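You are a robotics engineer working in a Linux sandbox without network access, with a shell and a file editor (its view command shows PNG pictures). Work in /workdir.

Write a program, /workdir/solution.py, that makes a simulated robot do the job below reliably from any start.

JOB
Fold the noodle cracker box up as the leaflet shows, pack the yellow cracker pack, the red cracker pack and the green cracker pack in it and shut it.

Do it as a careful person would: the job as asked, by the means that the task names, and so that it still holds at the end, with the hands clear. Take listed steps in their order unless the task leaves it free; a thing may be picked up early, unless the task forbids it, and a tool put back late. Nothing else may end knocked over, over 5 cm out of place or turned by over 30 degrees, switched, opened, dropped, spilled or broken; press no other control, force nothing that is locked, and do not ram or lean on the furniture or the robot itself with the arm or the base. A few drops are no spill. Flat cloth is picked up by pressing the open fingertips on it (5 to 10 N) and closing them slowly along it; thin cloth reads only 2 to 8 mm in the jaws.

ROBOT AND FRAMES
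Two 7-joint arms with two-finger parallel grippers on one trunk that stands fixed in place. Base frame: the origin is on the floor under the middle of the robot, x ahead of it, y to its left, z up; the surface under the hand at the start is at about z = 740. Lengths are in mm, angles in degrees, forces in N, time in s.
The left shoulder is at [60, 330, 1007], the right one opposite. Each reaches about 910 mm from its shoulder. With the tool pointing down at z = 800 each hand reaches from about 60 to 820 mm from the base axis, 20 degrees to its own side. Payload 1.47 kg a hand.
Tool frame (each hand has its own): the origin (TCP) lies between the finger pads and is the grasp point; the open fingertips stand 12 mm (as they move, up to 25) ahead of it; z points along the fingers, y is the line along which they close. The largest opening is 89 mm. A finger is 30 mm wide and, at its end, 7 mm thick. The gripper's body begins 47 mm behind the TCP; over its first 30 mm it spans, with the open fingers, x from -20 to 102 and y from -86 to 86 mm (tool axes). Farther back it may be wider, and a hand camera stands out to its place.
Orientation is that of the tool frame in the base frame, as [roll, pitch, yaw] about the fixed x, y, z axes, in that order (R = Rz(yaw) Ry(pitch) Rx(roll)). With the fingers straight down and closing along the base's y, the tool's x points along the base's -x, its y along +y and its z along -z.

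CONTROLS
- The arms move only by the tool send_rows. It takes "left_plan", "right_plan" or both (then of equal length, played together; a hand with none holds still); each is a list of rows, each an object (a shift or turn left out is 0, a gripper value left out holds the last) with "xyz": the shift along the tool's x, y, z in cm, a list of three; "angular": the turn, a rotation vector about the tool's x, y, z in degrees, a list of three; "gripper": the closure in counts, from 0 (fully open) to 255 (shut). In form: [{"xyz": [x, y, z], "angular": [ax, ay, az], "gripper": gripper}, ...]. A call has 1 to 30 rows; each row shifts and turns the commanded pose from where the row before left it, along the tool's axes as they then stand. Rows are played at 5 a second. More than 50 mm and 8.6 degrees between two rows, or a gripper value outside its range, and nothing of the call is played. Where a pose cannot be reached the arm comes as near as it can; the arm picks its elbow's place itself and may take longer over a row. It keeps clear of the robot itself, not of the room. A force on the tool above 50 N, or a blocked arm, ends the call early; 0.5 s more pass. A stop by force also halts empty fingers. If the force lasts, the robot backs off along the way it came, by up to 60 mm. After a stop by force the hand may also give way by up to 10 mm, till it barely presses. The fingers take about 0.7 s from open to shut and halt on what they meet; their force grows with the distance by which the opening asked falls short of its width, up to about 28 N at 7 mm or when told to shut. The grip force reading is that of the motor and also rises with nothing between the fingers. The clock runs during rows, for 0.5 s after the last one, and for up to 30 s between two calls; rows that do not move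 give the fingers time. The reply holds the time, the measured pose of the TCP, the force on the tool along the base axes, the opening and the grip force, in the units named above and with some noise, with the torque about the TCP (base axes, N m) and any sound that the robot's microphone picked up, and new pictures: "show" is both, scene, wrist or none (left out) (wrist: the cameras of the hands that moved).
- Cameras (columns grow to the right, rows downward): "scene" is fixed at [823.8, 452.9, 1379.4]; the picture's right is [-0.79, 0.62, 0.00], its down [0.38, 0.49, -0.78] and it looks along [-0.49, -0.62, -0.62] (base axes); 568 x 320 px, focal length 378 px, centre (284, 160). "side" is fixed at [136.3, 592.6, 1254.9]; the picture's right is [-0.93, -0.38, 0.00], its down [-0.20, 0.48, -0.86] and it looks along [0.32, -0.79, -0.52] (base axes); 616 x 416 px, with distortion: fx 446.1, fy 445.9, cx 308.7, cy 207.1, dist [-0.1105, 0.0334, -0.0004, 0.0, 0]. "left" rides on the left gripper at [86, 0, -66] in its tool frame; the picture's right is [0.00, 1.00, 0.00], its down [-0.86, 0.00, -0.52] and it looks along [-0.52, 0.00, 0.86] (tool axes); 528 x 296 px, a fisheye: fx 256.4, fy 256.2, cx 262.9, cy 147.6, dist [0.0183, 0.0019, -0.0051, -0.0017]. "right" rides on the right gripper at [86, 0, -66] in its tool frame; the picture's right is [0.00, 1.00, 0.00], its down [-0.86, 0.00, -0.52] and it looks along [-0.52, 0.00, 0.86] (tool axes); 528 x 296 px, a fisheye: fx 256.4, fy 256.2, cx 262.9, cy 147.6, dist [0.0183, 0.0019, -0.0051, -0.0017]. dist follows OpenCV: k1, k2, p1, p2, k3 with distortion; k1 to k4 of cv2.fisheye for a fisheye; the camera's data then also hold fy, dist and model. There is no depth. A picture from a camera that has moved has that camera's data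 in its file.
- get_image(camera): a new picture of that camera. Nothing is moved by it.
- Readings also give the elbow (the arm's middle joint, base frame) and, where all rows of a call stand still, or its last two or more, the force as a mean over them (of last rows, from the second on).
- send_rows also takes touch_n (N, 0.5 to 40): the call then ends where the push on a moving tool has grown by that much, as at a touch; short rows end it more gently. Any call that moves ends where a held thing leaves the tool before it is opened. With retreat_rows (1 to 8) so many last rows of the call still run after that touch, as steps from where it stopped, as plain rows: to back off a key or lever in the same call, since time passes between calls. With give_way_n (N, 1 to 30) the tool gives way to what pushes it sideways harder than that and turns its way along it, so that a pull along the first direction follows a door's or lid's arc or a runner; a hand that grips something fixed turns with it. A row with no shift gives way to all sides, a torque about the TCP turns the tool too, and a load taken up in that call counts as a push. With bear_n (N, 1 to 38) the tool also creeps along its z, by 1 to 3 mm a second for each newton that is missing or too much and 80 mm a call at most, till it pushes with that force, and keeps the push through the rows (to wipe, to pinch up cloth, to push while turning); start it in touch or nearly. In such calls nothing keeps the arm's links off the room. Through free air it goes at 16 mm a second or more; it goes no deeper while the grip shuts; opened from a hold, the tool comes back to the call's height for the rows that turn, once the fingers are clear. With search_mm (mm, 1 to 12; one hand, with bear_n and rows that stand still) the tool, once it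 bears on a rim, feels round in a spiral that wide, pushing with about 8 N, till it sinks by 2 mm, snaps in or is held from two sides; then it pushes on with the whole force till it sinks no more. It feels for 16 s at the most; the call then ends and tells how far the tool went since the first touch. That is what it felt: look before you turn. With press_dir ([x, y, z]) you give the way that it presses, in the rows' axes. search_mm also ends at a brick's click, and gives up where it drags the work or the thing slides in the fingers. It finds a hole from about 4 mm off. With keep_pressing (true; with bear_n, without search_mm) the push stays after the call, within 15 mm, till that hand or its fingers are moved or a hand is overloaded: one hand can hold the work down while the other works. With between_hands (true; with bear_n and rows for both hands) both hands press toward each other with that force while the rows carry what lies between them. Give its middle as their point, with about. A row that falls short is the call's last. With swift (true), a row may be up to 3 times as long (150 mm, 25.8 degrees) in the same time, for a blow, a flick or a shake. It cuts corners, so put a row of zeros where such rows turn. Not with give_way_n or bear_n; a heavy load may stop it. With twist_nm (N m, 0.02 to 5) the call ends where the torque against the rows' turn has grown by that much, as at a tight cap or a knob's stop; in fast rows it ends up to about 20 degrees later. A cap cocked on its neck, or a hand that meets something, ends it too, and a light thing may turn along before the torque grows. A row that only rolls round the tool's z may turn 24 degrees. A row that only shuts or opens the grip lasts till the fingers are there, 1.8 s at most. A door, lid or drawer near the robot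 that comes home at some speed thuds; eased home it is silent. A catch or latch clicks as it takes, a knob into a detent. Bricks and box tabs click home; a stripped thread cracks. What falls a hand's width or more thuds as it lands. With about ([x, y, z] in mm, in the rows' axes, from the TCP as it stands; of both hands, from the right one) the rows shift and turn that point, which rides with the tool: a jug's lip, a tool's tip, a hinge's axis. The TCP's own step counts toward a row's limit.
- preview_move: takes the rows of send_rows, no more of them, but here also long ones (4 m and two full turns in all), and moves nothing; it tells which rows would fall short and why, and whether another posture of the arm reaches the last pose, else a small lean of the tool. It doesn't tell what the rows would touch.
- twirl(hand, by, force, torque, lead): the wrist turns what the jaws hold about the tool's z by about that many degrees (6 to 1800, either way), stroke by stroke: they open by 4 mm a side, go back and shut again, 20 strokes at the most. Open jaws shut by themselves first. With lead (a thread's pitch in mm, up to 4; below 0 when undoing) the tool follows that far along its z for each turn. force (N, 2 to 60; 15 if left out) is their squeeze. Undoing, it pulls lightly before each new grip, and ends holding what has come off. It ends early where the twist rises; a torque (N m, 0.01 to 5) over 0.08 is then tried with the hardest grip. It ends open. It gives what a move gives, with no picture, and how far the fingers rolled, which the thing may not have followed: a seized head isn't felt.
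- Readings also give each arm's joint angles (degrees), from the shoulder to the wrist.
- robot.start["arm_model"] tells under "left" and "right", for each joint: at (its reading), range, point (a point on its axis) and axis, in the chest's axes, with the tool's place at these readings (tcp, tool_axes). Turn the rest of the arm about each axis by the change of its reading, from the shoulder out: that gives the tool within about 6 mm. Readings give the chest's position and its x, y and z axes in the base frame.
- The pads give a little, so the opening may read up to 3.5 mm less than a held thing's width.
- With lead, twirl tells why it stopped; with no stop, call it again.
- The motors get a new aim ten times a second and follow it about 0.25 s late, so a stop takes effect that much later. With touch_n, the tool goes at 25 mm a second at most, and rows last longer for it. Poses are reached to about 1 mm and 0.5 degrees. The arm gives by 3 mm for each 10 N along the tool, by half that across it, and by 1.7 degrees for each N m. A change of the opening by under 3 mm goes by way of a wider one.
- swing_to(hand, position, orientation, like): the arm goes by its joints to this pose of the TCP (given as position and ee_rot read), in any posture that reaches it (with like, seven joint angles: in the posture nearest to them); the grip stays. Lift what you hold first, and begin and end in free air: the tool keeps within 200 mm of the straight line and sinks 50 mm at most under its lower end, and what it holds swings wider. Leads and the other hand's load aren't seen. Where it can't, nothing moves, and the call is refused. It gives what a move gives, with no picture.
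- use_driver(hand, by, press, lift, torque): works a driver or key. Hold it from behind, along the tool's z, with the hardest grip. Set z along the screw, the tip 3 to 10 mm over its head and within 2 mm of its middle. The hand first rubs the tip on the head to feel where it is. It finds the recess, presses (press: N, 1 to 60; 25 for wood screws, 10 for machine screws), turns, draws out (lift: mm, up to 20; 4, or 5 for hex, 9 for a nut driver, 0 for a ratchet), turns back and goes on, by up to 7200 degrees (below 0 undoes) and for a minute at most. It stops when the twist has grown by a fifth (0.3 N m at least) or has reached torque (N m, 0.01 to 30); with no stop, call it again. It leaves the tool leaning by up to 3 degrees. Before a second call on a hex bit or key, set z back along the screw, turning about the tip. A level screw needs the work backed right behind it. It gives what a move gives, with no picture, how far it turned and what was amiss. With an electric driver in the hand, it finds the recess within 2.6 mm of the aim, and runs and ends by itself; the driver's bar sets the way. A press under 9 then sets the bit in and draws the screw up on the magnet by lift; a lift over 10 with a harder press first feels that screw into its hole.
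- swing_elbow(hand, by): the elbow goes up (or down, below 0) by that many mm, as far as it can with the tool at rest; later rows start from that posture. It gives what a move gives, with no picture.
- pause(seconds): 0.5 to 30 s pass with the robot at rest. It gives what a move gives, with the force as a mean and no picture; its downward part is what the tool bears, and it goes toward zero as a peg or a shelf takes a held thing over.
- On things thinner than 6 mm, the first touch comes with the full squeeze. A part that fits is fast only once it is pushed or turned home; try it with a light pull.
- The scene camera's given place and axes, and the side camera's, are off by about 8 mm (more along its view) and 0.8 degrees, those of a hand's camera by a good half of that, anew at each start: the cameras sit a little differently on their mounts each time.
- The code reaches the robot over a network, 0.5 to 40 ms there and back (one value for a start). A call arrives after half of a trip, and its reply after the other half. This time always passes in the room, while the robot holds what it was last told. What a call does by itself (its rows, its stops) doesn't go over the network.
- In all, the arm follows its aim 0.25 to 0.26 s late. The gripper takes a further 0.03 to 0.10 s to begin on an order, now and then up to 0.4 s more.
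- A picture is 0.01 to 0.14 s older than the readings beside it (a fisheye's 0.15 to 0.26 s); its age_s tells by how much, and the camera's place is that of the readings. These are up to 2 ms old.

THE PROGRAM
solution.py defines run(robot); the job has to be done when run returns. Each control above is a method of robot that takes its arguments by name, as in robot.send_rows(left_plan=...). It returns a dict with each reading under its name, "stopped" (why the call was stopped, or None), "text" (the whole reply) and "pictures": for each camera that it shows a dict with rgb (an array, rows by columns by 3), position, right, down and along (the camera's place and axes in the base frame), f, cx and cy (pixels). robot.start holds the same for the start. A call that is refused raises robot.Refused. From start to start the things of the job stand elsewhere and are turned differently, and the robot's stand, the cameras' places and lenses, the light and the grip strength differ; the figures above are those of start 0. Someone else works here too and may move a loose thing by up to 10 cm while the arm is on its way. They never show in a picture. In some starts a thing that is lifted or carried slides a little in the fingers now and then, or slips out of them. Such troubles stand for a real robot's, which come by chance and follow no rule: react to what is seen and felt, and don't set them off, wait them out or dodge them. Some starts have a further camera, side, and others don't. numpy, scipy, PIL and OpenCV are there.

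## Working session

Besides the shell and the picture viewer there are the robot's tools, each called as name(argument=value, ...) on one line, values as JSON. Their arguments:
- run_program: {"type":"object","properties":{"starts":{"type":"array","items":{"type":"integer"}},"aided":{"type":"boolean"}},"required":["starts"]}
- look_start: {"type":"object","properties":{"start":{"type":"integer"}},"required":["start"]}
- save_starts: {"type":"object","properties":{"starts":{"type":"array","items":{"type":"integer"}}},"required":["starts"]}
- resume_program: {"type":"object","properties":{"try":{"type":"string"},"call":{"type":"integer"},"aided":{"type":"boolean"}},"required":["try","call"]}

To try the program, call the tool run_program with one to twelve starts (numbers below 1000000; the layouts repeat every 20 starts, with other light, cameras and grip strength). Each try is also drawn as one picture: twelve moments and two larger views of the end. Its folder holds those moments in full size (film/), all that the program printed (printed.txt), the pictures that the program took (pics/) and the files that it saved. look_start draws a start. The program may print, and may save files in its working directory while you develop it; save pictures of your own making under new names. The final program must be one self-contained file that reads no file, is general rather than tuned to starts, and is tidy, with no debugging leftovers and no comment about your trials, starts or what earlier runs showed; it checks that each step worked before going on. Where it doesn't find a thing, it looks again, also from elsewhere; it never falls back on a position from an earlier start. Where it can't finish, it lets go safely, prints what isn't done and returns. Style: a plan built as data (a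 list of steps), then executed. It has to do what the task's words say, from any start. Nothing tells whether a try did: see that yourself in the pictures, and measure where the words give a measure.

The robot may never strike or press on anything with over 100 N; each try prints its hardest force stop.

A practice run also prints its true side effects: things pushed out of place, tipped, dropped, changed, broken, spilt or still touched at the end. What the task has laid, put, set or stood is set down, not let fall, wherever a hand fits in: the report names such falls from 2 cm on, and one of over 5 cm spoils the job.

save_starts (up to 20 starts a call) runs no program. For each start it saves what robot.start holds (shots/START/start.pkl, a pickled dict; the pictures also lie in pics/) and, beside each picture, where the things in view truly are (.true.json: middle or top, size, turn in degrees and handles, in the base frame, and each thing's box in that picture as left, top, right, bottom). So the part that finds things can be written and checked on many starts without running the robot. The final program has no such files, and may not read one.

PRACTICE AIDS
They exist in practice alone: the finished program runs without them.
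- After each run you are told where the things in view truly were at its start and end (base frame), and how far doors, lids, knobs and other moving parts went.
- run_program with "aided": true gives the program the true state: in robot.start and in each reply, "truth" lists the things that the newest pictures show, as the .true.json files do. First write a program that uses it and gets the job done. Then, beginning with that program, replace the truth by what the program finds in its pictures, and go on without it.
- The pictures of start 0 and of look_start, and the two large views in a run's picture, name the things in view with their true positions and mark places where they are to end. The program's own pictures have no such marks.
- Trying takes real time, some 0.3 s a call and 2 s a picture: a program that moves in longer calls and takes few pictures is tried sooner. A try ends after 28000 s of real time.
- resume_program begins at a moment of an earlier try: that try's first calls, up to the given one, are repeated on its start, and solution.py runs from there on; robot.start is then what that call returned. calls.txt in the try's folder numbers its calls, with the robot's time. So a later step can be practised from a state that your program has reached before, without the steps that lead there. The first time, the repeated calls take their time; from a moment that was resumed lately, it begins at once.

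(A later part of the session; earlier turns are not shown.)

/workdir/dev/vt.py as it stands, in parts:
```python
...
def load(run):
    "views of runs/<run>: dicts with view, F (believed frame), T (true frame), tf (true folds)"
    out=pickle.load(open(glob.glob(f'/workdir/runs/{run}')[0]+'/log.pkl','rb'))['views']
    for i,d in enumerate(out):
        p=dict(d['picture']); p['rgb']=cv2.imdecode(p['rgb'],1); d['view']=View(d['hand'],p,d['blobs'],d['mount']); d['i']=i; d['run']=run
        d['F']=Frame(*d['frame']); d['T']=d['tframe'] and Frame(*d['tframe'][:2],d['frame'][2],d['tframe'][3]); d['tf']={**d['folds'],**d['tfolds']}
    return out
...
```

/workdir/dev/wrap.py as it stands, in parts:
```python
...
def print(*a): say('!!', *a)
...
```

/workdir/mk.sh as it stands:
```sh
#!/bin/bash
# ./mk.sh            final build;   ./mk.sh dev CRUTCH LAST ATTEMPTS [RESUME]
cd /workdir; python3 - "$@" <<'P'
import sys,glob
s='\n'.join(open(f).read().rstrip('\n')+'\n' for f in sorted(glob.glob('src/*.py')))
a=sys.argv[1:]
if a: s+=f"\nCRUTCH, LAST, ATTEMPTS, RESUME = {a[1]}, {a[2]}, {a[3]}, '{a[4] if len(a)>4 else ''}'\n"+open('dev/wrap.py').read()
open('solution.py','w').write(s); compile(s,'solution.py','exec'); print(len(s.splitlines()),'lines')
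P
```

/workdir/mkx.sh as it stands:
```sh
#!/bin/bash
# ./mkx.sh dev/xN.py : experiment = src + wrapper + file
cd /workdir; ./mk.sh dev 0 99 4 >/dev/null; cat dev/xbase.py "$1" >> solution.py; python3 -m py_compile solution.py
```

```bash
cd /workdir && sed -n 400,730p src/f_job.py
```

```text
    def square_side(self, name):
        """Push a side wall upright, so that the inner wall can pass over its ear."""
        out = X * side_of(name)

        def pose(reach, height):
            return pad_pose(out * (SIDE_X + reach) + (0, 40, height), ori(90, 3 * out[:2]), 60, -out)

        self.arms.travel('left', pose(22, 90), self.headroom)
        self.arms.go('left', pose(22, 34), pose(4, 34), pose(-2, 34), step=12, settle=2)
        self.arms.go('left', pose(15, 34), pose(15, 90), step=20)

    def roll_inner_wall(self):
        """The outer finger holds the front wall up; the inner one takes the inner wall round."""
        arms, angle, radius = self.arms, self.folds['front wall'], INNER_Y - FRONT_Y
        behind = FRONT_Y + radius * cos(angle) + 10
        low = min(radius * sin(angle) - 6, 36)
        arms.travel('left', front_pad(behind + 2, 75, 3, 70), self.headroom)
        arms.reach('left', front_pad(behind, low, 3, 70), step=15)
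        way = [front_pad(FRONT_Y + radius * cos(t), radius * sin(t) - 9, 3, 70)
               for t in (28, 36, 44, 52) if t > angle]
        arms.go('left', *way, front_pad(min(108, behind), 37, 3, 70), front_pad(90.5, 36, 3, 70),
                front_pad(91.5, 36, 52, 70), step=8)
        for height, lean, width in ((36.3, 49, 46.5), (39.4, 40, 40.8), (39.9, 28, 37.5), (36.7, 16, 34.2),
                                    (31, 6, 30.9), (26, 0, 27.5), (21, 0, 22), (18, 0, 17), (17, 0, 13.4)):
            arms.go('left', front_pad(89, height, lean, width), step=4, sweep=5)
            check(arms.force('left')[2] < 22, 'the inner wall jams on an ear')
        arms.go('left', front_pad(89, 16, 0, 10), front_pad(83, 16, 0, 0), settle=3)
        for height in (11, 10, 9, 8):
            arms.go('left', front_pad(83, height, 0, 0), step=2, settle=8)
            if arms.width('left') < 13:
                return
        raise Trouble('the inner wall does not close on the ears')

    def press_tabs_home(self):
        """The right hand presses the wall top flat while the left one guides the inner wall."""
        arms, self.holding = self.arms, None
        arms.rise('right', 35)
        arms.rise('right', 95)
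        arms.resync('left')
        guide = arms.aimed('left')
        thumb = down(-66, guide.tip[1] + 2.5, 56.5, 90, 0, (-18, 6))
        arms.go('right', down(-40, -110, 100, -90), down(-80, -90, 100, 90))
        arms.reach('right', shifted(thumb, (-14, -45, 22)), shifted(thumb, Z * 7))
        arms.go('right', thumb, step=3)
        arms.heard, depth = '', 0

        def press(width):
            nonlocal depth
            depth += np.clip((42 - np.linalg.norm(arms.force('right'))) / 5, -1, 3)
            arms.move({'left': [at_height(guide, max(guide.tip[2] - 0.8 * depth, 4))._replace(width=width)],
                       'right': [shifted(thumb, vec(-0.2, -0.3, -1) * depth)]}, step=2, settle=1)

        for width in [7.5] * 8 + [0] * 3 + [7.5] * 2:
            press(width)
            if 'click' in arms.heard:
                break
        for _ in range(3):
            press(13)
        arms.pause(2)
        arms.go('right', thumb, shifted(thumb, (-10, -45, 6)), down(-80, -110, 100, 90), step=20)
        return 'click' in arms.heard

    def lock_front_wall(self):
        lookout = down(20, 150, 125, 0, 60)
        self.hold_down(FLOOR_HOLD, lookout, 'front wall')
        for name in ('near side', 'far side'):
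            if self.seen[name] < 88:
                self.square_side(name)
        unlocked = {**self.folds, 'front wall': 52, 'wall top': 25, 'inner wall': 80}, set(self.loose)
        try:
            self.roll_inner_wall()
            clicked = self.press_tabs_home()
            if not clicked:
                self.arms.grip('left', 70)
            self.let_go()
            self.folds.update(LOCKED_FRONT)
            self.loose -= set(LOCKED_FRONT)
            self.look('left', lookout, 'front wall')
            check(self.folds['front wall'] > (70 if clicked else 78), 'the tabs are not in their slots')
        except Trouble:
            self.folds, self.loose = unlocked
            raise
        self.folds.update(LOCKED_FRONT)
        self.loose -= set(LOCKED_FRONT)
        self.locked = True

    def make_room_for_lid(self):
        self.arms.travel('left', self.in_base(*PACK_LOOKOUTS[1]), 250, settle=1)
        view = self.view('left')
        for colour in PACK_COLOURS:
            self.see_pack(view, colour, 120)
        self.set_station(WORK_X + 7, np.clip(self.free_y(124), -140, -50))

    def raise_back_wall(self):
        """Swing the back wall up and crease the lid, holding them by the near wing."""
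        arms = self.arms
        self.pinch_front(52, 25)
        self.look('right', down(-105, -190, 130 if self.headroom < 200 else 230, 90, 70))

        def pose(back_wall, lid, width):
            tip = on_lid(back_wall, lid, 75, 16) - X * (LID_X + 8 * (width > 50))
            return Pose(tip, ori(90, (0, back_wall + lid - 35)), width)

        start = self.folds['back wall'], self.folds['lid']
        above = shifted(pose(*start, 70), on_lid(*start, 75, 70) - on_lid(*start, 75, 16))
        for goal in (above._replace(axes=ori(90, (0, sum(start) - 18))), above, pose(*start, 70)):
            arms.go('right', goal, step=20)
            arms.raise_elbow('right', 20)
        arms.reach('right', pose(*start, 70))
        arms.go('right', pose(*start, 30), pose(*start, 0), step=3, settle=3)
        check(arms.width('right') > 1.5, 'the wing is not in the fingers')
        self.headroom = 240
        self.loose.update(('back wall', 'lid'))
        way = [pose(angle, start[1] * (90 - angle) / 90, 0) for angle in range(10, 91, 10) if angle > start[0]]
        arms.go('right', *way, step=12, settle=5)
        self.folds.update(OPEN_LID)
        arms.go('right', *[pose(angle, 92 - angle, 0) for angle in (80, 70, 60, 50, 42, 36)],
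                step=10, settle=10)
        arms.go('right', pose(42, 46, 0), pose(47, 30, 0), step=12)
        arms.go('right', pose(47, 30, 30), pose(47, 30, 70), step=5, settle=2)
        self.withdraw('left')
        arms.go('right', shifted(pose(47, 30, 70), (0, 45, 25)))
        self.let_go()
        self.look('right', LID_LOOKOUT, 'lid')
        check(self.slope() > 42, 'the lid does not stay up')

    def over_pack(self, colour, height, width):
        """The left hand above a pack, its camera as nearly toward the box as the wrist allows."""
        pack = self.packs[colour]
        middle = outward('left', down(*pack.origin, 0))
        camera = min((c for c in (pack.heading, pack.heading + 180) if abs(wrap(c - middle)) < 160),
                     key=lambda c: abs(wrap(c + 100)))
        return self.arms.from_base(down(*pack.origin + Z * height, camera, width))

    def look_at_packs(self, colours):
        """The places of these packs in the box, as x, y and turn."""
        self.arms.travel('left', down(0, PACK_Y, 125, -90, 70), 110, settle=1)
        view, places = self.view('left'), []
        for colour in colours:
            check(self.see_pack(view, colour, 60), f'the {colour} pack does not lie in the box')
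            x, y, _ = self.arms.frame.from_base(self.packs[colour].origin)
            places.append((x, y, wrap(self.packs[colour].heading - self.arms.frame.heading - 90, 180)))
        return places

    def clear_of_pack(self, colour):
        """Take the box away from a pack that lies too close beside it for the fingers."""
        pack, frame = self.packs[colour], self.arms.frame
        fingers = frame.from_base(pack.to_base([(x, y, 0) for x in (-15, 15) for y in (-50, 50)]))
        if not self.in_box(pack) and np.any(np.all(abs(fingers[:, :2]) < (SIDE_X + 5, FRONT_Y + 5), axis=1)):
            self.station = frame.moved(*35 * unit((frame.origin - pack.origin)[:2]), 0, 0)
            self.move_box()
            raise Trouble(f'the {colour} pack lay too close to the box')

    def pick_pack(self, colour, grip):
        """Take a pack with the fingertips this high up its sides; gives the pose it was taken in."""
        arms, height = self.arms, 135
        for _ in range(6):
            expected = self.packs[colour]
            arms.travel('left', self.over_pack(colour, height, 62), 60, settle=1)
            if not self.see_pack(self.view('left'), colour, 120):
                self.search_packs([colour])
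            if np.linalg.norm(self.packs[colour].origin - expected.origin) > 25:
                height = 135
            elif height > 60:
                height = 55
            else:
                break
        self.clear_of_pack(colour)
        arms.reach('left', self.over_pack(colour, 55, 62))
        self.lower('left', self.over_pack(colour, 14, 62), f'the fingers do not fit over the {colour} pack', 6)
        arms.grip('left', 55)
        arms.go('left', self.over_pack(colour, grip, 55), touch=6)
        arms.grip('left', 44, settle=4)
        pose = arms.aimed('left')
        if not 47 < arms.width('left') < 56:
            arms.grip('left', 70)
            raise Trouble(f'the {colour} pack is not in the fingers')
        return pose

    def set_down(self, pose, leeway):
        """Lower what the left hand holds till it lies, within this of the pose, and let go of it."""
        arms = self.arms
        if arms.go('left', shifted(pose, Z * 6), touch=8, carrying=True):
            arms.go('left', shifted(pose, -Z), step=2, touch=4, carrying=True)
        check(arms.actual('left').tip[2] < pose.tip[2] + leeway, 'the pack does not go in')
        arms.grip('left', 57, settle=3)
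        arms.rise('left', 70)

    def carry_pack(self, colour, taken, slot):
        """Carry the pack low, lift it over the wall, and see how it lies in the fingers."""
        arms = self.arms
        over, way = shifted(slot, Z * 62), [shifted(taken, Z * 34)]
        if taken.tip[1] > 215:
            part = (taken.tip[1] - 190) / (taken.tip[1] - slot.tip[1])
            way.append(over._replace(tip=way[0].tip + (slot.tip - taken.tip) * (part, part, 0)))
        arms.go('left', *way, at_height(way[-1], over.tip[2]), over, step=25, settle=1, carrying=True)
        check(arms.width('left') > 47, f'the {colour} pack has slipped out')
        arms.catch_up('left')
        expected = Frame(*arms.frame.to_base((slot.tip[0], PACK_Y, CARD + 62)), arms.frame.heading + 90)
        place, share = fit_pack(self.view('left'), colour, expected)
        if share > 0.6:
            slid = arms.frame.from_base(place.origin)[1] - PACK_Y
            slot = shifted(slot, -Y * slid)
        arms.go('left', at_height(slot, over.tip[2]), carrying=True)
        self.set_down(slot, 15)

    def put_pack(self, colour, x):
        arms = self.arms
        self.clear_hands()
        self.look('left', down(30, 110, 135, 0, 62))
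        taken = self.pick_pack(colour, 11 if x == 0 else 7)
        grip = arms.to_base(taken).tip[2] - self.packs[colour].origin[2]
        try:
            self.carry_pack(colour, taken, down(x, PACK_Y, CARD + grip, -90, 44))
        except Trouble:
            if arms.width('left') > 47:
                arms.rise('left', taken.tip[2] + 70)
                arms.reach('left', at_height(taken, arms.aimed('left').tip[2]))
                self.set_down(taken, np.inf)
            raise
        self.packs[colour] = Frame(*arms.frame.to_base((x, PACK_Y, CARD)), arms.frame.heading + 90)
        (at_x, at_y, turned), = self.look_at_packs([colour])
        check(abs(at_x - x) < 10 and abs(at_y - PACK_Y) < 14 and abs(turned) < 7,
              f'the {colour} pack lies askew')

    def spread_packs(self, *colours):
        """Open the fingers between two packs, to make room for the third."""
        arms = self.arms
        self.look('left', down(30, 110, 135, 0, 62))
        places = self.look_at_packs(colours)
        pose = down(np.mean([x for x, _, _ in places]), PACK_Y, 17, -90)
        arms.reach('left', at_height(pose, 60), at_height(pose, 30))
        self.lower('left', pose, 'the fingers do not fit between the packs')
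        arms.go('left', *[down(0, PACK_Y, 17, -90, width) for width in (20, 35, 45, 54, 62)], settle=3)
        places = self.look_at_packs(colours)
        check(all(abs(x) > 60 for x, _, _ in places), 'the packs are not far enough apart')

    def arrange_packs(self, *colours):
        """Draw the packs together in the middle of the box, out of the way of the wings and the flap."""
        arms = self.arms
        self.look('left', down(30, 110, 135, 0, 62))
        for last in (False, False, False, True):
            places = np.array(self.look_at_packs(colours))[:, :2]
            shifts = [(x, PACK_Y) for x in (0, -PACK_PITCH, PACK_PITCH)] - places
            if np.all(abs(shifts) < (8 if last else 4)):
                return
            check(not last, 'the packs cannot be drawn into their places')
            for (x, y), shift in zip(places, np.clip(shifts, -24, 24)):
                if max(abs(shift)) > 3:
                    pose = down(np.clip(x, -58, 58), y, CARD + PACK[2] + 2.5, -90)
                    arms.reach('left', at_height(pose, 60))
                    self.lower('left', pose, 'the packs do not lie flat')
                    arms.drag('left', 5, vec(*shift, 0) + 1.5 * unit(vec(*shift, 0)))
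                    arms.rise('left', 60)
            self.find_box('left', down(30, 110, 135, 0, 62))

    def bring_box_forward(self):
        self.set_station(*SHUTTING_PLACE)

    def tuck_wings(self):
        """Both hands squeeze the wings in, and take the lid down by them."""
        arms, start = self.arms, (self.folds['back wall'], self.folds['lid'])

        def both(*stages, **options):
            ways = {hand: [] for hand in HANDS}
            for back_wall, lid, x, inside, shift in stages:
                for hand, sign in zip(HANDS, (1, -1)):
                    lean = np.interp(back_wall + lid, (60, 110), (5, 13))
                    beside = vec(sign * (x + 14.5 * cos(lean)), 0, -14.5 * sin(lean))
                    tip = on_lid(back_wall, lid, 125, inside) + beside + shift
                    ways[hand].append(Pose(tip, ori(180, (sign * lean, 0)), 0))
            arms.move(ways, **options)

        ahead = on_lid(*start, 125, 18)[1] + 60
        arms.travel('left', down(100, 60, self.headroom, 0), self.headroom)
        arms.travel('left', down(140, ahead + 10, 205, 180), 205)
        both((*start, 135, 18, (0, 55, 20)), settle=1)
        arms.catch_up(*HANDS)
        both((*start, 131, 18, 0), step=20)
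        both((*start, 117, 18, 0), (*start, 107, 21, 0), (*start, 93, 23, 0), step=5, settle=2)
        check(arms.force('left')[0] > 2.5 and arms.force('right')[0] < -2.5, 'the wings are not between the hands')
        both(*[(back_wall, lid, 93, 23, Y * lead) for back_wall, lid, lead in (
            (42, 38, 0), (48, 50, 0), (57, 51, 2), (65, 52, 6), (74, 53, 12), (82, 54, 18),
            (90, 56, 22), (90, 64, 22), (90, 71, 22), (90, 78, 22)) if back_wall + lid > sum(start)], step=6)
        both((90, 78, 102, 23, Y * 22), (90, 78, 125, 23, (0, 22, 5)), (90, 78, 130, 23, (0, 22, 60)), step=10)
        arms.frame = arms.frame.moved(*arms.frame.axes @ Y * 18, 0)
        self.folds.update({'back wall': 90, 'lid': 80, 'near wing': 89, 'far wing': 89,
                           'near back ear': 90, 'far back ear': 90})
        self.loose = {'back wall', 'lid'}
        arms.travel('left', down(100, 135, 200, 180), 200)

    def shut_lid(self):
        arms = self.arms
        self.clear_hands()
        self.look('right', LID_LOOKOUT, 'lid')
        if self.slope() < 110:
            self.tuck_wings()
            self.look('right', TOP_LOOKOUT, 'lid')
        check(self.slope() > 130, 'the wings have not gone in')
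        way = [down(-20, *on_lid(90, lid, 130, 0.3)[1:], 180)
               for lid in np.linspace(min(self.slope() - 102, 68), 90, 4)]
        arms.travel('right', way[0], self.headroom)
        check(arms.go('right', *way, step=5, settle=5, touch=20) or arms.actual('right').tip[2] < 53,
              'something keeps the lid from shutting')
        self.folds.update({'back wall': 90, 'lid': 90})
        self.look('right', TOP_LOOKOUT, 'lid')
        check(self.slope() > 174, 'the lid stands ajar')

    def firm_front_wall(self):
        """Press the wall top flat once more, since the fingers have held the box by it."""
        pose = down(0, FRONT_Y - 1, 57, 0)
        self.clear_hands()
        self.arms.reach('left', at_height(pose, 110), pose, step=20)
        self.arms.keep_pressing('left', 38)
        self.arms.pause(8)
        self.let_go()

    def see_shut(self):
        self.look('left', down(70, 60, 150, 0, 70), 'far wing')
        self.clear_hands()
        self.look('right', TOP_LOOKOUT, 'near wing', 'lid')
        if self.slope() < 174:
            self.shut_lid()
        for name in ('near wing', 'far wing'):
            self.check_fold(name, 75)
```

```bash
cd /workdir && cat dev/wrap.py dev/xbase.py l.sh && ls runs | tail -20
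```

```text
# ======================= development wrapper =======================
import pickle, sys, traceback, time
np.set_printoptions(suppress=True, precision=1, linewidth=250)
_LOG = open('log.txt', 'a')
def say(*a): _LOG.write(' '.join(map(str, a)) + '\n'); _LOG.flush()
_TN = {'right side':'near side','left side':'far side','right front ear':'near front ear','left front ear':'far front ear','front wall':'front wall','wall top':'wall top','inner wall':'inner wall','right back ear':'near back ear','left back ear':'far back ear','back wall':'back wall','lid':'lid','right lid wing':'near wing','left lid wing':'far wing','lid flap':'flap'}
_SH = dict(zip(_TN.values(), 'NS FS NFE FFE FW WT IW NBE FBE BW LID NW FWG FL'.split()))
class _D: n = 0; clock = 0; folds = {}; fresh = set(); frame = None; packs = {}; tilt = 0; views = []; job = None; states = {}; hist = []
def _take(rep):
    _D.clock = rep.get('clock', _D.clock); _D.fresh = set()
    for t in rep.get('truth') or []:
        n = t['name'].replace('noodle cracker box ', '')
        if n in _TN and 'now' in t: _D.folds[_TN[n]] = t['now']; _D.fresh.add(_TN[n])
        if t['name'] == 'noodle cracker box': _D.frame = Frame(*t['centre'][:2], 740, t['yaw'] % 360 - 180); _D.tilt = t['tilt']
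        if t['name'].endswith('cracker pack'): _D.packs[t['name'].split()[0]] = (Frame(*t['centre'][:2], t['centre'][2] - 10, t['yaw']), t['tilt'])
def _where():
    f = [s for s in traceback.extract_stack() if s.name not in ('move','go','reach','call','rise','grip','travel','pause','catch_up','_where','send','<lambda>','both','view','_view','_find_box','press')]
    return f"{f[-1].name[:11]}:{f[-1].lineno}"
def _truth(a):
    if not _D.frame: return ''
    return f" box{a.frame.from_base(_D.frame.origin)[:2]}{wrap(_D.frame.heading - a.frame.heading):.0f}" + (f"/{_D.tilt}" if _D.tilt else '') + ' ' + ' '.join(f"{_SH[k]}{'=' if k in _D.fresh else '?'}{_D.folds[k]:.0f}" for k in _SH if abs(_D.folds.get(k, 0)) > 0.6 and not (_D.job.locked and k in LOCKED_FRONT and k != 'wall top'))
_call = Arms.call
def call(self, control, **kw):
    _call(self, control, **kw); _D.n += 1; r = self.reply; _take(r)
    hs = [h for h in HANDS if h + '_plan' in kw or kw.get('hand') == h] or HANDS
    line = f"{_D.n:3d} {_D.clock:4.0f} {_where():16s}" + ''.join(f" {h[0].upper()}{self.actual(h).tip} F{self.force(h)} w{self.width(h):.0f}" for h in hs) + _truth(self)
    for h in hs:
        q = np.array(r[h + '_joint angles']); m = np.minimum(q - [-175,-116,-175,-3,-175,-95,-175], [175,118,175,181,175,178,175] - q)
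        if m.min() < 4: line += f' {h[0]}j{m.argmin() + 1}={q[m.argmin()]}'
        if control == 'swing_elbow' or (q[1] < -44 and abs(q[2]) < 90) or abs(q[5]) < 9: line += f' {h[0]}q{q[:6].round().astype(int)}'
    for k in r:
        if 'out of reach' in k and control != 'swing_elbow': line += ' REACH ' + k[:5] + str(r[k])[:90]
    if r.get('stopped'): line += ' STOP' + r['stopped'][10:70]
    if r.get('heard'): line += ' HEARD ' + r['heard']
    if r['right_elbow'][1] < -490 or r['left_elbow'][1] > 520: line += f" ELBOW {r['left_elbow'][1]:.0f} {r['right_elbow'][1]:.0f}"
    if control == 'swing_elbow' and 'ELBOW' not in line: return
    say(line)
Arms.call = call
_view0 = Arms.view
class _R:
    def __init__(s, r): s.r = r; s.start = r.start; s.Refused = r.Refused
    def __getattr__(s, k): return getattr(s.r, k)
    def get_image(s, **kw):
        rep = s.r.get_image(**kw); _D.n += 1; _take(rep); return rep
def _view(self, hand, mount):
    v = _view0(self, hand, mount); j = _D.job
    p = dict(v.picture); p['rgb'] = cv2.imencode('.png', np.asarray(p['rgb']))[1]
    T = lambda f: f and (*f.origin, f.heading)
    _D.views.append(dict(n=_D.n, where=_where(), hand=hand, picture=p, blobs=v.blobs, mount=mount, frame=T(self.frame), folds=dict(j.folds), loose=sorted(j.loose), tframe=T(_D.frame), tfolds=dict(_D.folds), fresh=set(_D.fresh), tpacks={c: (T(f), t) for c, (f, t) in _D.packs.items()}, packs={c: T(f) for c, f in j.packs.items()}))
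    return v
Arms.view = _view
_measure = measure_box
def measure_box(view, frame, folds, loose, unsure):
    t0 = time.time(); fit = _measure(view, frame, folds, loose, unsure); _D.views[-1]['unsure'] = unsure
    try: return _judge(view, frame, fit, loose, unsure, t0)
    except Exception: say('!! wrapper', traceback.format_exc()); return fit
def _judge(view, frame, fit, loose, unsure, t0):
    line = f"  V{len(_D.views) - 1} {view.hand[0]} share {fit.share:.2f} n{fit.count} {time.time() - t0:.1f}s"
    bad = False
    if _D.frame:
        e = _D.frame.from_base(fit.frame.origin)[:2]; a = wrap(fit.frame.heading - _D.frame.heading); line += f" err{e}{a:.1f}"
        bad = np.abs(e).max() > (5 if view.calibrated else 14) or abs(a) > 2.5 or fit.share <= 0.5
    for name in loose:
        if name in unsure or name in ('back wall', 'lid') or (name.endswith(' side') and 'front wall' in unsure):
            t = _D.folds.get(name) if name in _D.fresh else None
            off = t is not None and abs(t - fit.folds[name]) > (12 if name == 'inner wall' else 7); bad |= off
            line += f" {_SH[name]}{'*' * (name in unsure)}{fit.folds[name]:.0f}" + (f"({t:.0f})" if t is not None else '') + '!' * bool(off)
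    say(line + ' BAD' * bool(bad))
    if bad and CRUTCH:
        return Fit(Frame(*_D.frame.origin[:2], frame.origin[2], _D.frame.heading), {**fit.folds, **{k: _D.folds[k] for k in _D.fresh}}, 1, 100)
    return fit
_fit_pack = fit_pack; _depth = [0]
_find_pack = find_pack
def _pack_line(tag, colour, f, extra=''):
    t = _D.packs.get(colour)
    say(f"  V{len(_D.views) - 1} {tag} {colour} " + ('none' if not f else f"at{_D.job.arms.frame.from_base(f.origin)}" + (f" err{t[0].from_base(f.origin)}{wrap(f.heading - t[0].heading, 180):.1f} tilt{t[1]}" if t else '')) + extra)
def find_pack(view, colour, middle, reach):
    _depth[0] += 1; f = _find_pack(view, colour, middle, reach); _depth[0] -= 1
    if not f or reach > 200: _pack_line('find', colour, f)
    return f
def fit_pack(view, colour, frame):
    f, s = _fit_pack(view, colour, frame)
    if not _depth[0]: _pack_line('fit', colour, f, f' share {s:.2f}')
    return f, s
def _state(j):
    T = lambda f: f and (*f.origin, f.heading)
    return dict(mounts=j.mounts, folds=dict(j.folds), loose=set(j.loose), station=T(j.station), holding=j.holding and tuple(j.holding) if isinstance(j.holding, tuple) else j.holding, locked=j.locked, headroom=j.headroom, packs={c: T(f) for c, f in j.packs.items()}, frame=T(j.arms.frame), aim={h: tuple(p) for h, p in j.arms.aim.items()}, pos=j.arms.reply['left_position'], q=j.arms.reply['right_joint angles'], n=_D.n, tfolds=dict(_D.folds))
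def _restore(j, s):
    F = lambda t: t and Frame(*t)
    j.mounts, j.folds, j.loose, j.station, j.locked, j.headroom = s['mounts'], s['folds'], s['loose'], F(s['station']), s['locked'], s['headroom']
    j.holding = Hold(*s['holding']) if isinstance(s['holding'], tuple) else s['holding']
    j.packs = {c: F(t) for c, t in s['packs'].items()}; j.arms.frame = F(s['frame']); j.arms.aim = {h: Pose(*p) for h, p in s['aim'].items()}; _D.n = s['n']; _D.folds.update(s['tfolds'])
def _save(): pickle.dump(dict(views=_D.views, states=_D.states), open('log.pkl', 'wb'))
_init = Job.__init__
def _job_init(self, robot):
    _init(self, _R(robot)); _D.job = self; _take(robot.start)
    if robot.start['clock'] > 1:
        import glob
        best = min(((np.abs(np.subtract(s['pos'], robot.start['left_position'])).sum() + np.abs(np.subtract(s['q'], robot.start['right_joint angles'])).sum(), k, i, s)
                    for i, f in enumerate(sorted(glob.glob(f'/workdir/runs/{RESUME}*/log.pkl'))) for k, s in pickle.load(open(f, 'rb'))['states'].items() if abs(s['clock'] - robot.start['clock']) < 8), key=lambda t: t[:3])
        _restore(self, best[3]); _take(robot.start); say('resumed at step', best[1], 'mismatch', best[0])
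        PLAN[:] = [s for s in PLAN if _ALL.index(s) >= best[1]]
Job.__init__ = _job_init
_ALL = list(PLAN); PLAN[:] = PLAN[:LAST + 1]
_attempt = attempt
def attempt(job, goal, *rest):
    k = [s[0] for s in _ALL].index(goal); _D.states[k] = dict(_state(job), clock=_D.clock); _save()
    say(f"## {k} {goal} call {_D.n} t {_D.clock:.0f} frame {job.arms.frame.origin} {job.arms.frame.heading:.1f}" + _truth(job.arms))
    return _attempt(job, goal, *rest)
_print = print
def print(*a): say('!!', *a)
_run = run
def run(robot):
    try: _run(robot)
    except Exception: say('!! CRASH', traceback.format_exc())
    try:
        j = _D.job; _D.states[LAST + 1] = dict(_state(j), clock=_D.clock); _save()
        say('## end', f'{_D.clock:.0f}', _truth(j.arms), {c: (j.arms.frame.from_base(f.origin), t) for c, (f, t) in _D.packs.items()}, 'mounts', j.mounts)
    except Exception: say('!! CRASH', traceback.format_exc())

def begin(robot):
    j = Job.__new__(Job); _init(j, _R(robot)); _D.job = j; _take(robot.start)
    j.arms.frame = Frame(*_D.frame.origin, _D.frame.heading)
    return j, j.arms
def tab():
    f = _D.folds; a, b, c = f['front wall'], f['wall top'], f['inner wall']
    return f"FW{a} WT{b} IW{c} tabY {86.5 + 48.3 * cos(a) + 7.1 * cos(a + b) + 49.3 * cos(a + b + c):.2f} z {1.5 + 48.3 * sin(a) + 7.1 * sin(a + b) + 49.3 * sin(a + b + c):.2f}"
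#!/bin/bash
# ./l.sh RUN_startS STEP [DROP-regex] : log of one step
awk -v k="$2" '/^## /{on=($2==k)} on' runs/$1/log.txt | sed -E "s/ (${3:-ZZZ})[=?]-?[0-9]+//g; s/  +/ /g; s/\[ /[/g" | cut -c1-${W:-170}
056_start51
056_start52
056_start54
056_start55
057_start113
057_start22
057_start28
057_start36
057_start39
057_start41
057_start46
057_start49
057_start51
057_start52
057_start54
057_start55
058_start54
059_start54
060_start54
061_start54
```

```bash
cd /workdir && for d in runs/057_*; do echo "== $d"; grep '^!!' $d/log.txt | cut -c1-130 | uniq -c; done; W=200 ./l.sh 057_start46 16 'DROP|FOLDS' | head -40
```

```text
== runs/057_start113
      1 !! The box is packed and shut.
== runs/057_start22
      1 !! Could not pack the red pack: stopped in row 9 (left hand): the held thing left the tool; the commanded pose is now the measured
      1 !! The box is packed and shut.
== runs/057_start28
      1 !! Could not turn in the near front ear: the near front ear jams.
      1 !! The box is packed and shut.
== runs/057_start36
      1 !! The box is packed and shut.
== runs/057_start39
      1 !! The box is packed and shut.
== runs/057_start41
      1 !! The box is packed and shut.
== runs/057_start46
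      1 !! Could not raise the back wall and the lid: stopped in row 1 (right hand): the arm was blocked (forearm on something outside); t
      1 !! The box is packed and shut.
== runs/057_start49
      1 !! Could not pack the green pack: stopped in row 7 (left hand): the held thing left the tool; the commanded pose is now the measur
      1 !! The box is packed and shut.
== runs/057_start51
      1 !! The box is packed and shut.
== runs/057_start52
      1 !! The box is packed and shut.
== runs/057_start54
      2 !! Could not fold the inner wall over the ears and lock its tabs: the tabs are not in their slots.
      1 !! The box is packed and shut.
== runs/057_start55
      1 !! The box is packed and shut.
## 16 raise the back wall and the lid call 478 t 648 frame [400.9 -54.4 740. ] 4.0 box[-1.9 0.5]0 WT=79 NBE=87 FBE=87 NW=50 FWG=52 FL=99
479 649 withdraw:1085 L[-0.6 -184.1 14. ] F[0.1 0.8 -0.2] w0 box[-1.9 0.5]0 WT=79 NBE=87 FBE=87 NW=50 FWG=52 FL=99
480 650 withdraw:1085 L[-0.5 -184.1 14.3] F[0.4 -0.2 0. ] w0 box[-1.9 0.5]0 WT=79 NBE=87 FBE=87 NW=50 FWG=52 FL=99
481 651 withdraw:1086 L[-0. -183.3 99.7] F[-0.1 -0.4 -1. ] w0 box[-1.9 0.5]0 WT=79 NBE=87 FBE=87 NW=50 FWG=52 FL=99
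482 655 clear_hands:1113 L[0.9 129.3 150.8] F[0.1 0.5 -0.1] w0 R[-19.6 -220.3 149.2] F[0.7 1.2 0. ] w0 box[-1.9 0.5]0 WT=79 NBE=87 FBE?87 NW=50 FWG=52 FL=99
483 656 clear_hands:1113 L[0.8 129.3 150.6] F[1. -0.2 1. ] w0 R[-19.7 -220.8 150. ] F[-0.7 0.3 -0.5] w0 box[-1.9 0.5]0 WT=79 NBE=87 FBE?87 NW=50 FWG=52 FL=99
484 657 find_box:1024 L[81.9 110.1 134.8] F[0.2 0.1 0.2] w30 box[-1.9 0.5]0 WT=79 NBE?87 FBE?87 NW=50 FWG=52 FL=99
 V48 l share 0.96 n206 0.3s err[-0.8 1.1]0.3
486 659 pinch_front:1140 L[51.9 82.9 61.5] F[-0.2 -0.3 -0.3] w30 box[0.8 -1.1]-0 WT=79 NBE?87 FBE=87 NW=50 FWG?52 FL=99
487 660 pinch_front:1140 L[52.1 83.1 62.4] F[-0.4 -0.2 -0.4] w30 box[0.8 -1.1]-0 WT=79 NBE?87 FBE=87 NW=50 FWG?52 FL=99
488 662 lower:1104 L[52.4 83.9 17.9] F[-0.5 0.1 0.6] w30 box[0.8 -1.1]-0 WT=79 NBE?87 FBE=87 NW=50 FWG?52 FL=99
489 664 pinch_front:1142 L[51.8 83.7 17.7] F[0. 0.1 0.1] w10 box[0.8 -0.1]-0 WT=79 NBE?87 FBE=87 NW=50 FWG?52 FL=99
490 666 find_box:1024 R[-48.8 -210.2 142.4] F[0.5 -0.5 0.5] w24 box[0.8 -0.1]-0 WT=79 NBE?87 FBE=87 NW=50 FWG?52 FL=99
491 668 find_box:1024 R[-78.6 -198.7 135.1] F[1. -0.1 0.4] w49 box[0.8 -0.1]-0 WT=79 NBE=87 FBE=87 NW=50 FWG?52 FL?99
492 670 find_box:1024 R[-105.3 -188.8 128.6] F[0.3 0.8 -0.6] w70 box[0.8 -0.1]-0 WT=79 NBE=87 FBE=87 NW=50 FWG?52 FL?99
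 V49 r share 0.99 n99 0.2s err[1.2 -0.1]0.1
494 672 raise_back_:1449 R[-105.2 -210.2 71. ] F[-0.8 0.1 -0.4] w70 box[-1.2 0.1]-0 WT=79 NBE=87 FBE=87 NW=50 FWG?52 FL=99
496 674 raise_back_:1449 R[-104.3 -210.7 72.4] F[-0.4 -0.2 -0.6] w70 box[-1.2 0.1]-0 WT=79 NBE=87 FBE=87 NW=50 FWG?52 FL=99
498 676 raise_back_:1449 R[-105.2 -210.7 18.3] F[-0.1 -0.5 0.4] w70 box[-1.2 0.1]-0 WT=79 NBE=87 FBE?87 NW=50 FWG?52 FL=99
500 678 raise_back_:1451 R[-105.3 -210.5 18.5] F[-0.1 -0. 0.1] w70 box[-1.2 0.1]-0 WT=79 NBE=87 FBE?87 NW=50 FWG?52 FL=99
501 678 raise_back_:1451 R[-104.7 -209.8 17.4] F[-0.1 -0.4 -0.1] w70 box[-1.2 0.1]-0 WT=79 NBE=87 FBE?87 NW=50 FWG?52 FL=99
502 681 raise_back_:1452 R[-95.8 -208.4 17.8] F[0.7 2.7 1.2] w3 box[-1.3 -1.9]1 WT=79 NBE=87 FBE?87 NW=90 FWG?52 FL=99
503 684 raise_back_:1457 R[-96.6 -208.2 17.6] F[-0.9 -0.4 -0.7] w3 box[-2.3 -1.8]1 WT=79 NBE=87 FBE?87 NW=90 FWG?52 FL=99 STOP row 1 (right hand): the arm was blocked (forearm on somethi
!! Could not raise the back wall and the lid: stopped in row 1 (right hand): the arm was blocked (forearm on something outside); the commanded pose is now the measured one.
504 685 withdraw:1083 R[-96.8 -208.3 17.4] F[-1.4 -0.8 -0.4] w28 box[-1.4 -2.9]1 WT=79 NBE=87 FBE?87 BW=1 NW=66 FWG?52 FL=99
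505 687 withdraw:1086 R[-97.1 -209. 240.4] F[0.3 -0.9 -0.5] w28 box[-2.3 -1.8]-0 WT=79 NBE=87 FBE=87 NW=50 FWG?52 FL?99 rq[34 -49 -42 148 6 76]
507 689 withdraw:1083 L[47.9 81.7 18.2] F[-0.2 -0.1 -0.2] w28 box[-2.3 -1.8]-0 WT=77 NBE=87 FBE=87 NW=50 FWG?52 FL?99
508 691 withdraw:1086 L[48.8 84. 239.5] F[-0.6 -0.2 -0.3] w28 box[-2.3 -1.8]-0 WT=77 NBE=87 FBE=87 NW=50 FWG?52 FL=99
509 694 clear_hands:1113 L[0.7 128.9 240.8] F[-0.1 -0.1 0.1] w0 R[-20.1 -219.6 238.3] F[-0.8 0.1 -1. ] w0 box[-2.3 -1.8]-0 WT=77 NBE=87 FBE?87 NW=50 FWG=52 FL=99
510 696 clear_hands:1113 L[-0.3 128.1 240.9] F[-0.9 -0.3 -0.1] w0 R[-19.9 -219.7 239.4] F[-0.5 0.4 -0.1] w0 box[-2.3 -1.8]-0 WT=77 NBE=87 FBE?87 NW=50 FWG=52 FL=99
511 698 clear_hands:1113 L[0. 128.3 240.8] F[-0.5 -0.1 0.3] w0 R[-20. -219.5 239.3] F[-0.6 -1.5 -0.1] w0 box[-2.3 -1.8]-0 WT=77 NBE=87 FBE?87 NW=50 FWG=52 FL=99
512 700 find_box:1024 L[30.2 79.9 189.5] F[0.4 0.1 0.1] w60 box[-2.3 -1.8]-0 WT=77 NBE?87 FBE=87 NW=50 FWG?52 FL=99
 V50 l share 0.96 n263 1.4s err[-0. 0.9]0.4 BW-0 LID*0(0)
514 702 withdraw:1086 L[32.9 80.6 239.9] F[0.9 0. 0. ] w60 box[0. -0.9]-0 WT=77 NBE=87 FBE?87 NW=50 FWG=52 FL=99
515 703 clear_hands:1113 L[-0.4 130. 240.5] F[0.4 -0.2 0.5] w0 R[-20.4 -220.3 239.7] F[-0.1 -0.2 0.8] w0 box[0. -0.9]-0 WT=77 NBE=87 FBE?87 NW=50 FWG=52 FL=99
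516 705 find_box:1024 L[82.6 111.2 135.2] F[0.1 0.8 0.1] w30 box[0. -0.9]-0 WT=77 NBE?87 FBE=87 NW=50 FWG?52 FL=99
 V51 l share 0.95 n201 0.3s err[-1. 1.3]0.4 BW-1 LID0(0)
518 707 pinch_front:1140 L[52.1 81.9 61.7] F[-0.4 -0.3 -0.5] w30 box[1. -1.4]-0 WT=77 NBE=87 FBE=87 NW?50 FWG?52 FL=99
519 707 pinch_front:1140 L[52.4 82.9 62. ] F[1.3 0.3 -0.4] w30 box[1. -1.4]-0 WT=77 NBE=87 FBE=87 NW?50 FWG?52 FL=99
520 709 lower:1104 L[52.6 83.9 26.5] F[0.8 -0.7 -1.4] w30 box[1. -1.4]-0 WT=77 NBE=87 FBE=87 NW?50 FWG?52 FL=99
```

```bash
cd /workdir && ls runs/057_start46 runs/057_start46/film | head -40; sed -n '498,506p' runs/057_start46/calls.txt | cut -c1-400; python3 - <<'P'
import pickle,numpy as np
np.set_printoptions(suppress=True,precision=1,linewidth=200)
s=pickle.load(open('shots/106/start.pkl','rb'))
am=s['arm_model']['right']
print(am if not isinstance(am,dict) else {k:(v if k!='joints' else '') for k,v in am.items()})
P
cat dev/dry.py | head -60
```

```text
runs/057_start46:
calls.txt
film
film.png
log.pkl
log.txt
pics
printed.txt
solution.py

runs/057_start46/film:
00_0s.png
01_39s.png
02_88s.png
03_124s.png
04_174s.png
05_248s.png
06_387s.png
07_531s.png
08_655s.png
09_766s.png
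10_942s.png
11_1058s.png
498 675.8 s send_rows
499 676.6 s swing_elbow
500 677.5 s send_rows
501 678.5 s send_rows
502 681.0 s send_rows
503 683.7 s send_rows
504 685.0 s send_rows
505 686.7 s send_rows
506 688.0 s swing_elbow
{'at': [45.5, -14.47, -7.14, 116.33, -1.83, 78.03, -141.03], 'range': [[-175.0, 175.0], [-116.0, 118.0], [-175.0, 175.0], [-3.0, 181.0], [-175.0, 175.0], [-95.0, 178.0], [-175.0, 175.0]], 'point': [[60.0, -330.0, 0.0], [60.0, -330.0, 0.0], [8.7, -382.2, 283.7], [48.7, -350.8, 296.7], [323.3, -132.0, 301.5], [323.3, -132.0, 301.5], [382.4, -84.2, 204.5]], 'axis': [[0.0, 0.0, 1.0], [-0.7132, 0.7009, 0.0], [-0.1751, -0.1782, 0.9683], [-0.6233, 0.7814, 0.0311], [0.7607, 0.6151, -0.2073], [-0.6288, 0.7776, -0.0001], [0.0001, -0.0001, -1.0]], 'slides': [False, False, False, False, False, False, False], 'tcp': [382.4, -84.2, 54.7], 'tool_axes': [[-1.0, 0.0002, -0.0001], [0.0002, 1.0, -0.0001], [0.0001, -0.0001, -1.0]]}
import sys,glob,pickle,json,os,traceback
os.chdir('/tmp')
B={}; exec(open('/workdir/dev/base.py').read(),B)
exec('\n'.join(open(f).read() for f in sorted(glob.glob('/workdir/src/*.py'))))
np.set_printoptions(suppress=True,precision=0,linewidth=200)
S=int(sys.argv[1]); st=pickle.load(open(f'/workdir/shots/{S}/start.pkl','rb'))
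T={}
for f in glob.glob(f'/workdir/shots/{S}/pics/*.true.json'):
    d=json.load(open(f)); d=d if isinstance(d,list) else d.get('things',d)
    for t in d: T[t['name']]=t
class Fake:
    class Refused(Exception): pass
    def __init__(s):
        s.start=st; s.p={h:vec(*st[h+'_position']) for h in HANDS}; s.R={h:B['Rrpy'](st[h+'_ee_rot']) for h in HANDS}; s.w={h:88.6 for h in HANDS}; s.t=0; s.press=set(); s.n=0; s.pics=0
        s.kin={h:B['Kin'](st['arm_model'][h],vec(*st['chest position'])) for h in HANDS}; s.said=set(); s.goal=''; s.rr={}
    def rep(s):
        s.n+=1; r={'stopped':None,'clock':s.t,'heard':'click'}
        for h in HANDS:
            r.update({h+'_position':list(s.p[h]),h+'_ee_rot':B['rpy'](s.R[h]),h+'_grip_width':s.w[h],h+"_wrist_force":[0,0,4], h+"_elbow":SHOULDER[h]})
            if h in s.press: r[h+'_still pressing with']=24
        return r
    def chk(s,h):
        q,e=s.kin[h].ik(s.p[h],s.R[h]); rng=s.kin[h].rng; m=np.minimum(q-rng[:,0],rng[:,1]-q); key=(s.goal,h)
        r=np.linalg.norm(s.kin[h].fk(q)[2][5]-s.kin[h].pt[0]); s.rr.setdefault(h,[]).append(r)
        if (e>1 or m.min()<2 or abs(q[5])<9) and key not in s.said: s.said.add(key); print('   IK',s.goal,h,s.p[h],'err',round(e,1),q)
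        w={k:s.p[k]-s.R[k][:,2]*200 for k in HANDS}; d=np.linalg.norm(w['left']-w['right'])
        if d<138 and (s.goal,'d') not in s.said: s.said.add((s.goal,'d')); print('   close',s.goal,round(d))
    def send_rows(s,left_plan=None,right_plan=None,**kw):
        for h,pl in (('left',left_plan),('right',right_plan)):
            if pl is None: continue
            assert 1<=len(pl)<=30; s.press.discard(h); json.dumps(pl)
            for i,r in enumerate(pl):
                x=vec(*r.get('xyz',(0,0,0)))*10; a=vec(*r.get('angular',(0,0,0))); assert np.linalg.norm(x)<=50 and np.linalg.norm(a)<=8.6,(x,a)
                s.p[h]=s.p[h]+s.R[h]@x; s.R[h]=s.R[h]@turn(a)
                if 'gripper' in r: s.w[h]=52 if r['gripper']==128 else 88.7-0.348*r['gripper']
                if i%4==3 or i==len(pl)-1: s.chk(h)
            if kw.get('keep_pressing'): s.press.add(h)
        s.t+=0.5+0.2*len(left_plan or right_plan); return s.rep()
    def swing_to(s,hand,position,orientation,like): s.p[hand]=vec(*position); s.R[hand]=B['Rrpy'](orientation); return s.rep()
    def pause(s,seconds): s.t+=seconds; return s.rep()
    def get_image(s,camera): s.pics+=1; return {'pictures':{camera:st['pictures'][camera]}}
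R=Fake(); J=[]
def check(c,m):
    if not c: print('      (check)',m)
b=T['noodle cracker box']
search_box=lambda v,f,*a:Frame(*b['centre'][:2],740,b['yaw']%360-180)
fit_box=lambda v,f,folds,*a:Fit(f,folds,1,200)
def measure_box(v,f,folds,loose,unsure):
    folds=dict(folds)
    if 'pry' in J: J.remove('pry')
    return Fit(f,folds,1,200)
_pry=Hinge.pry
def pry(s): _pry(s); return 15
Hinge.pry=pry; Hinge.push=lambda s:15
def find_pack(v,c,m,r):
    t=T.get(c+' cracker pack'); return job.packs.get(c) or Frame(*t['centre'][:2],740,t['yaw'])
fit_pack=lambda v,c,f:(f,1)
job=Job(R)
for goal,act,*a in PLAN:
    R.goal=goal[:28]; t=R.t; act(job,*a)
```

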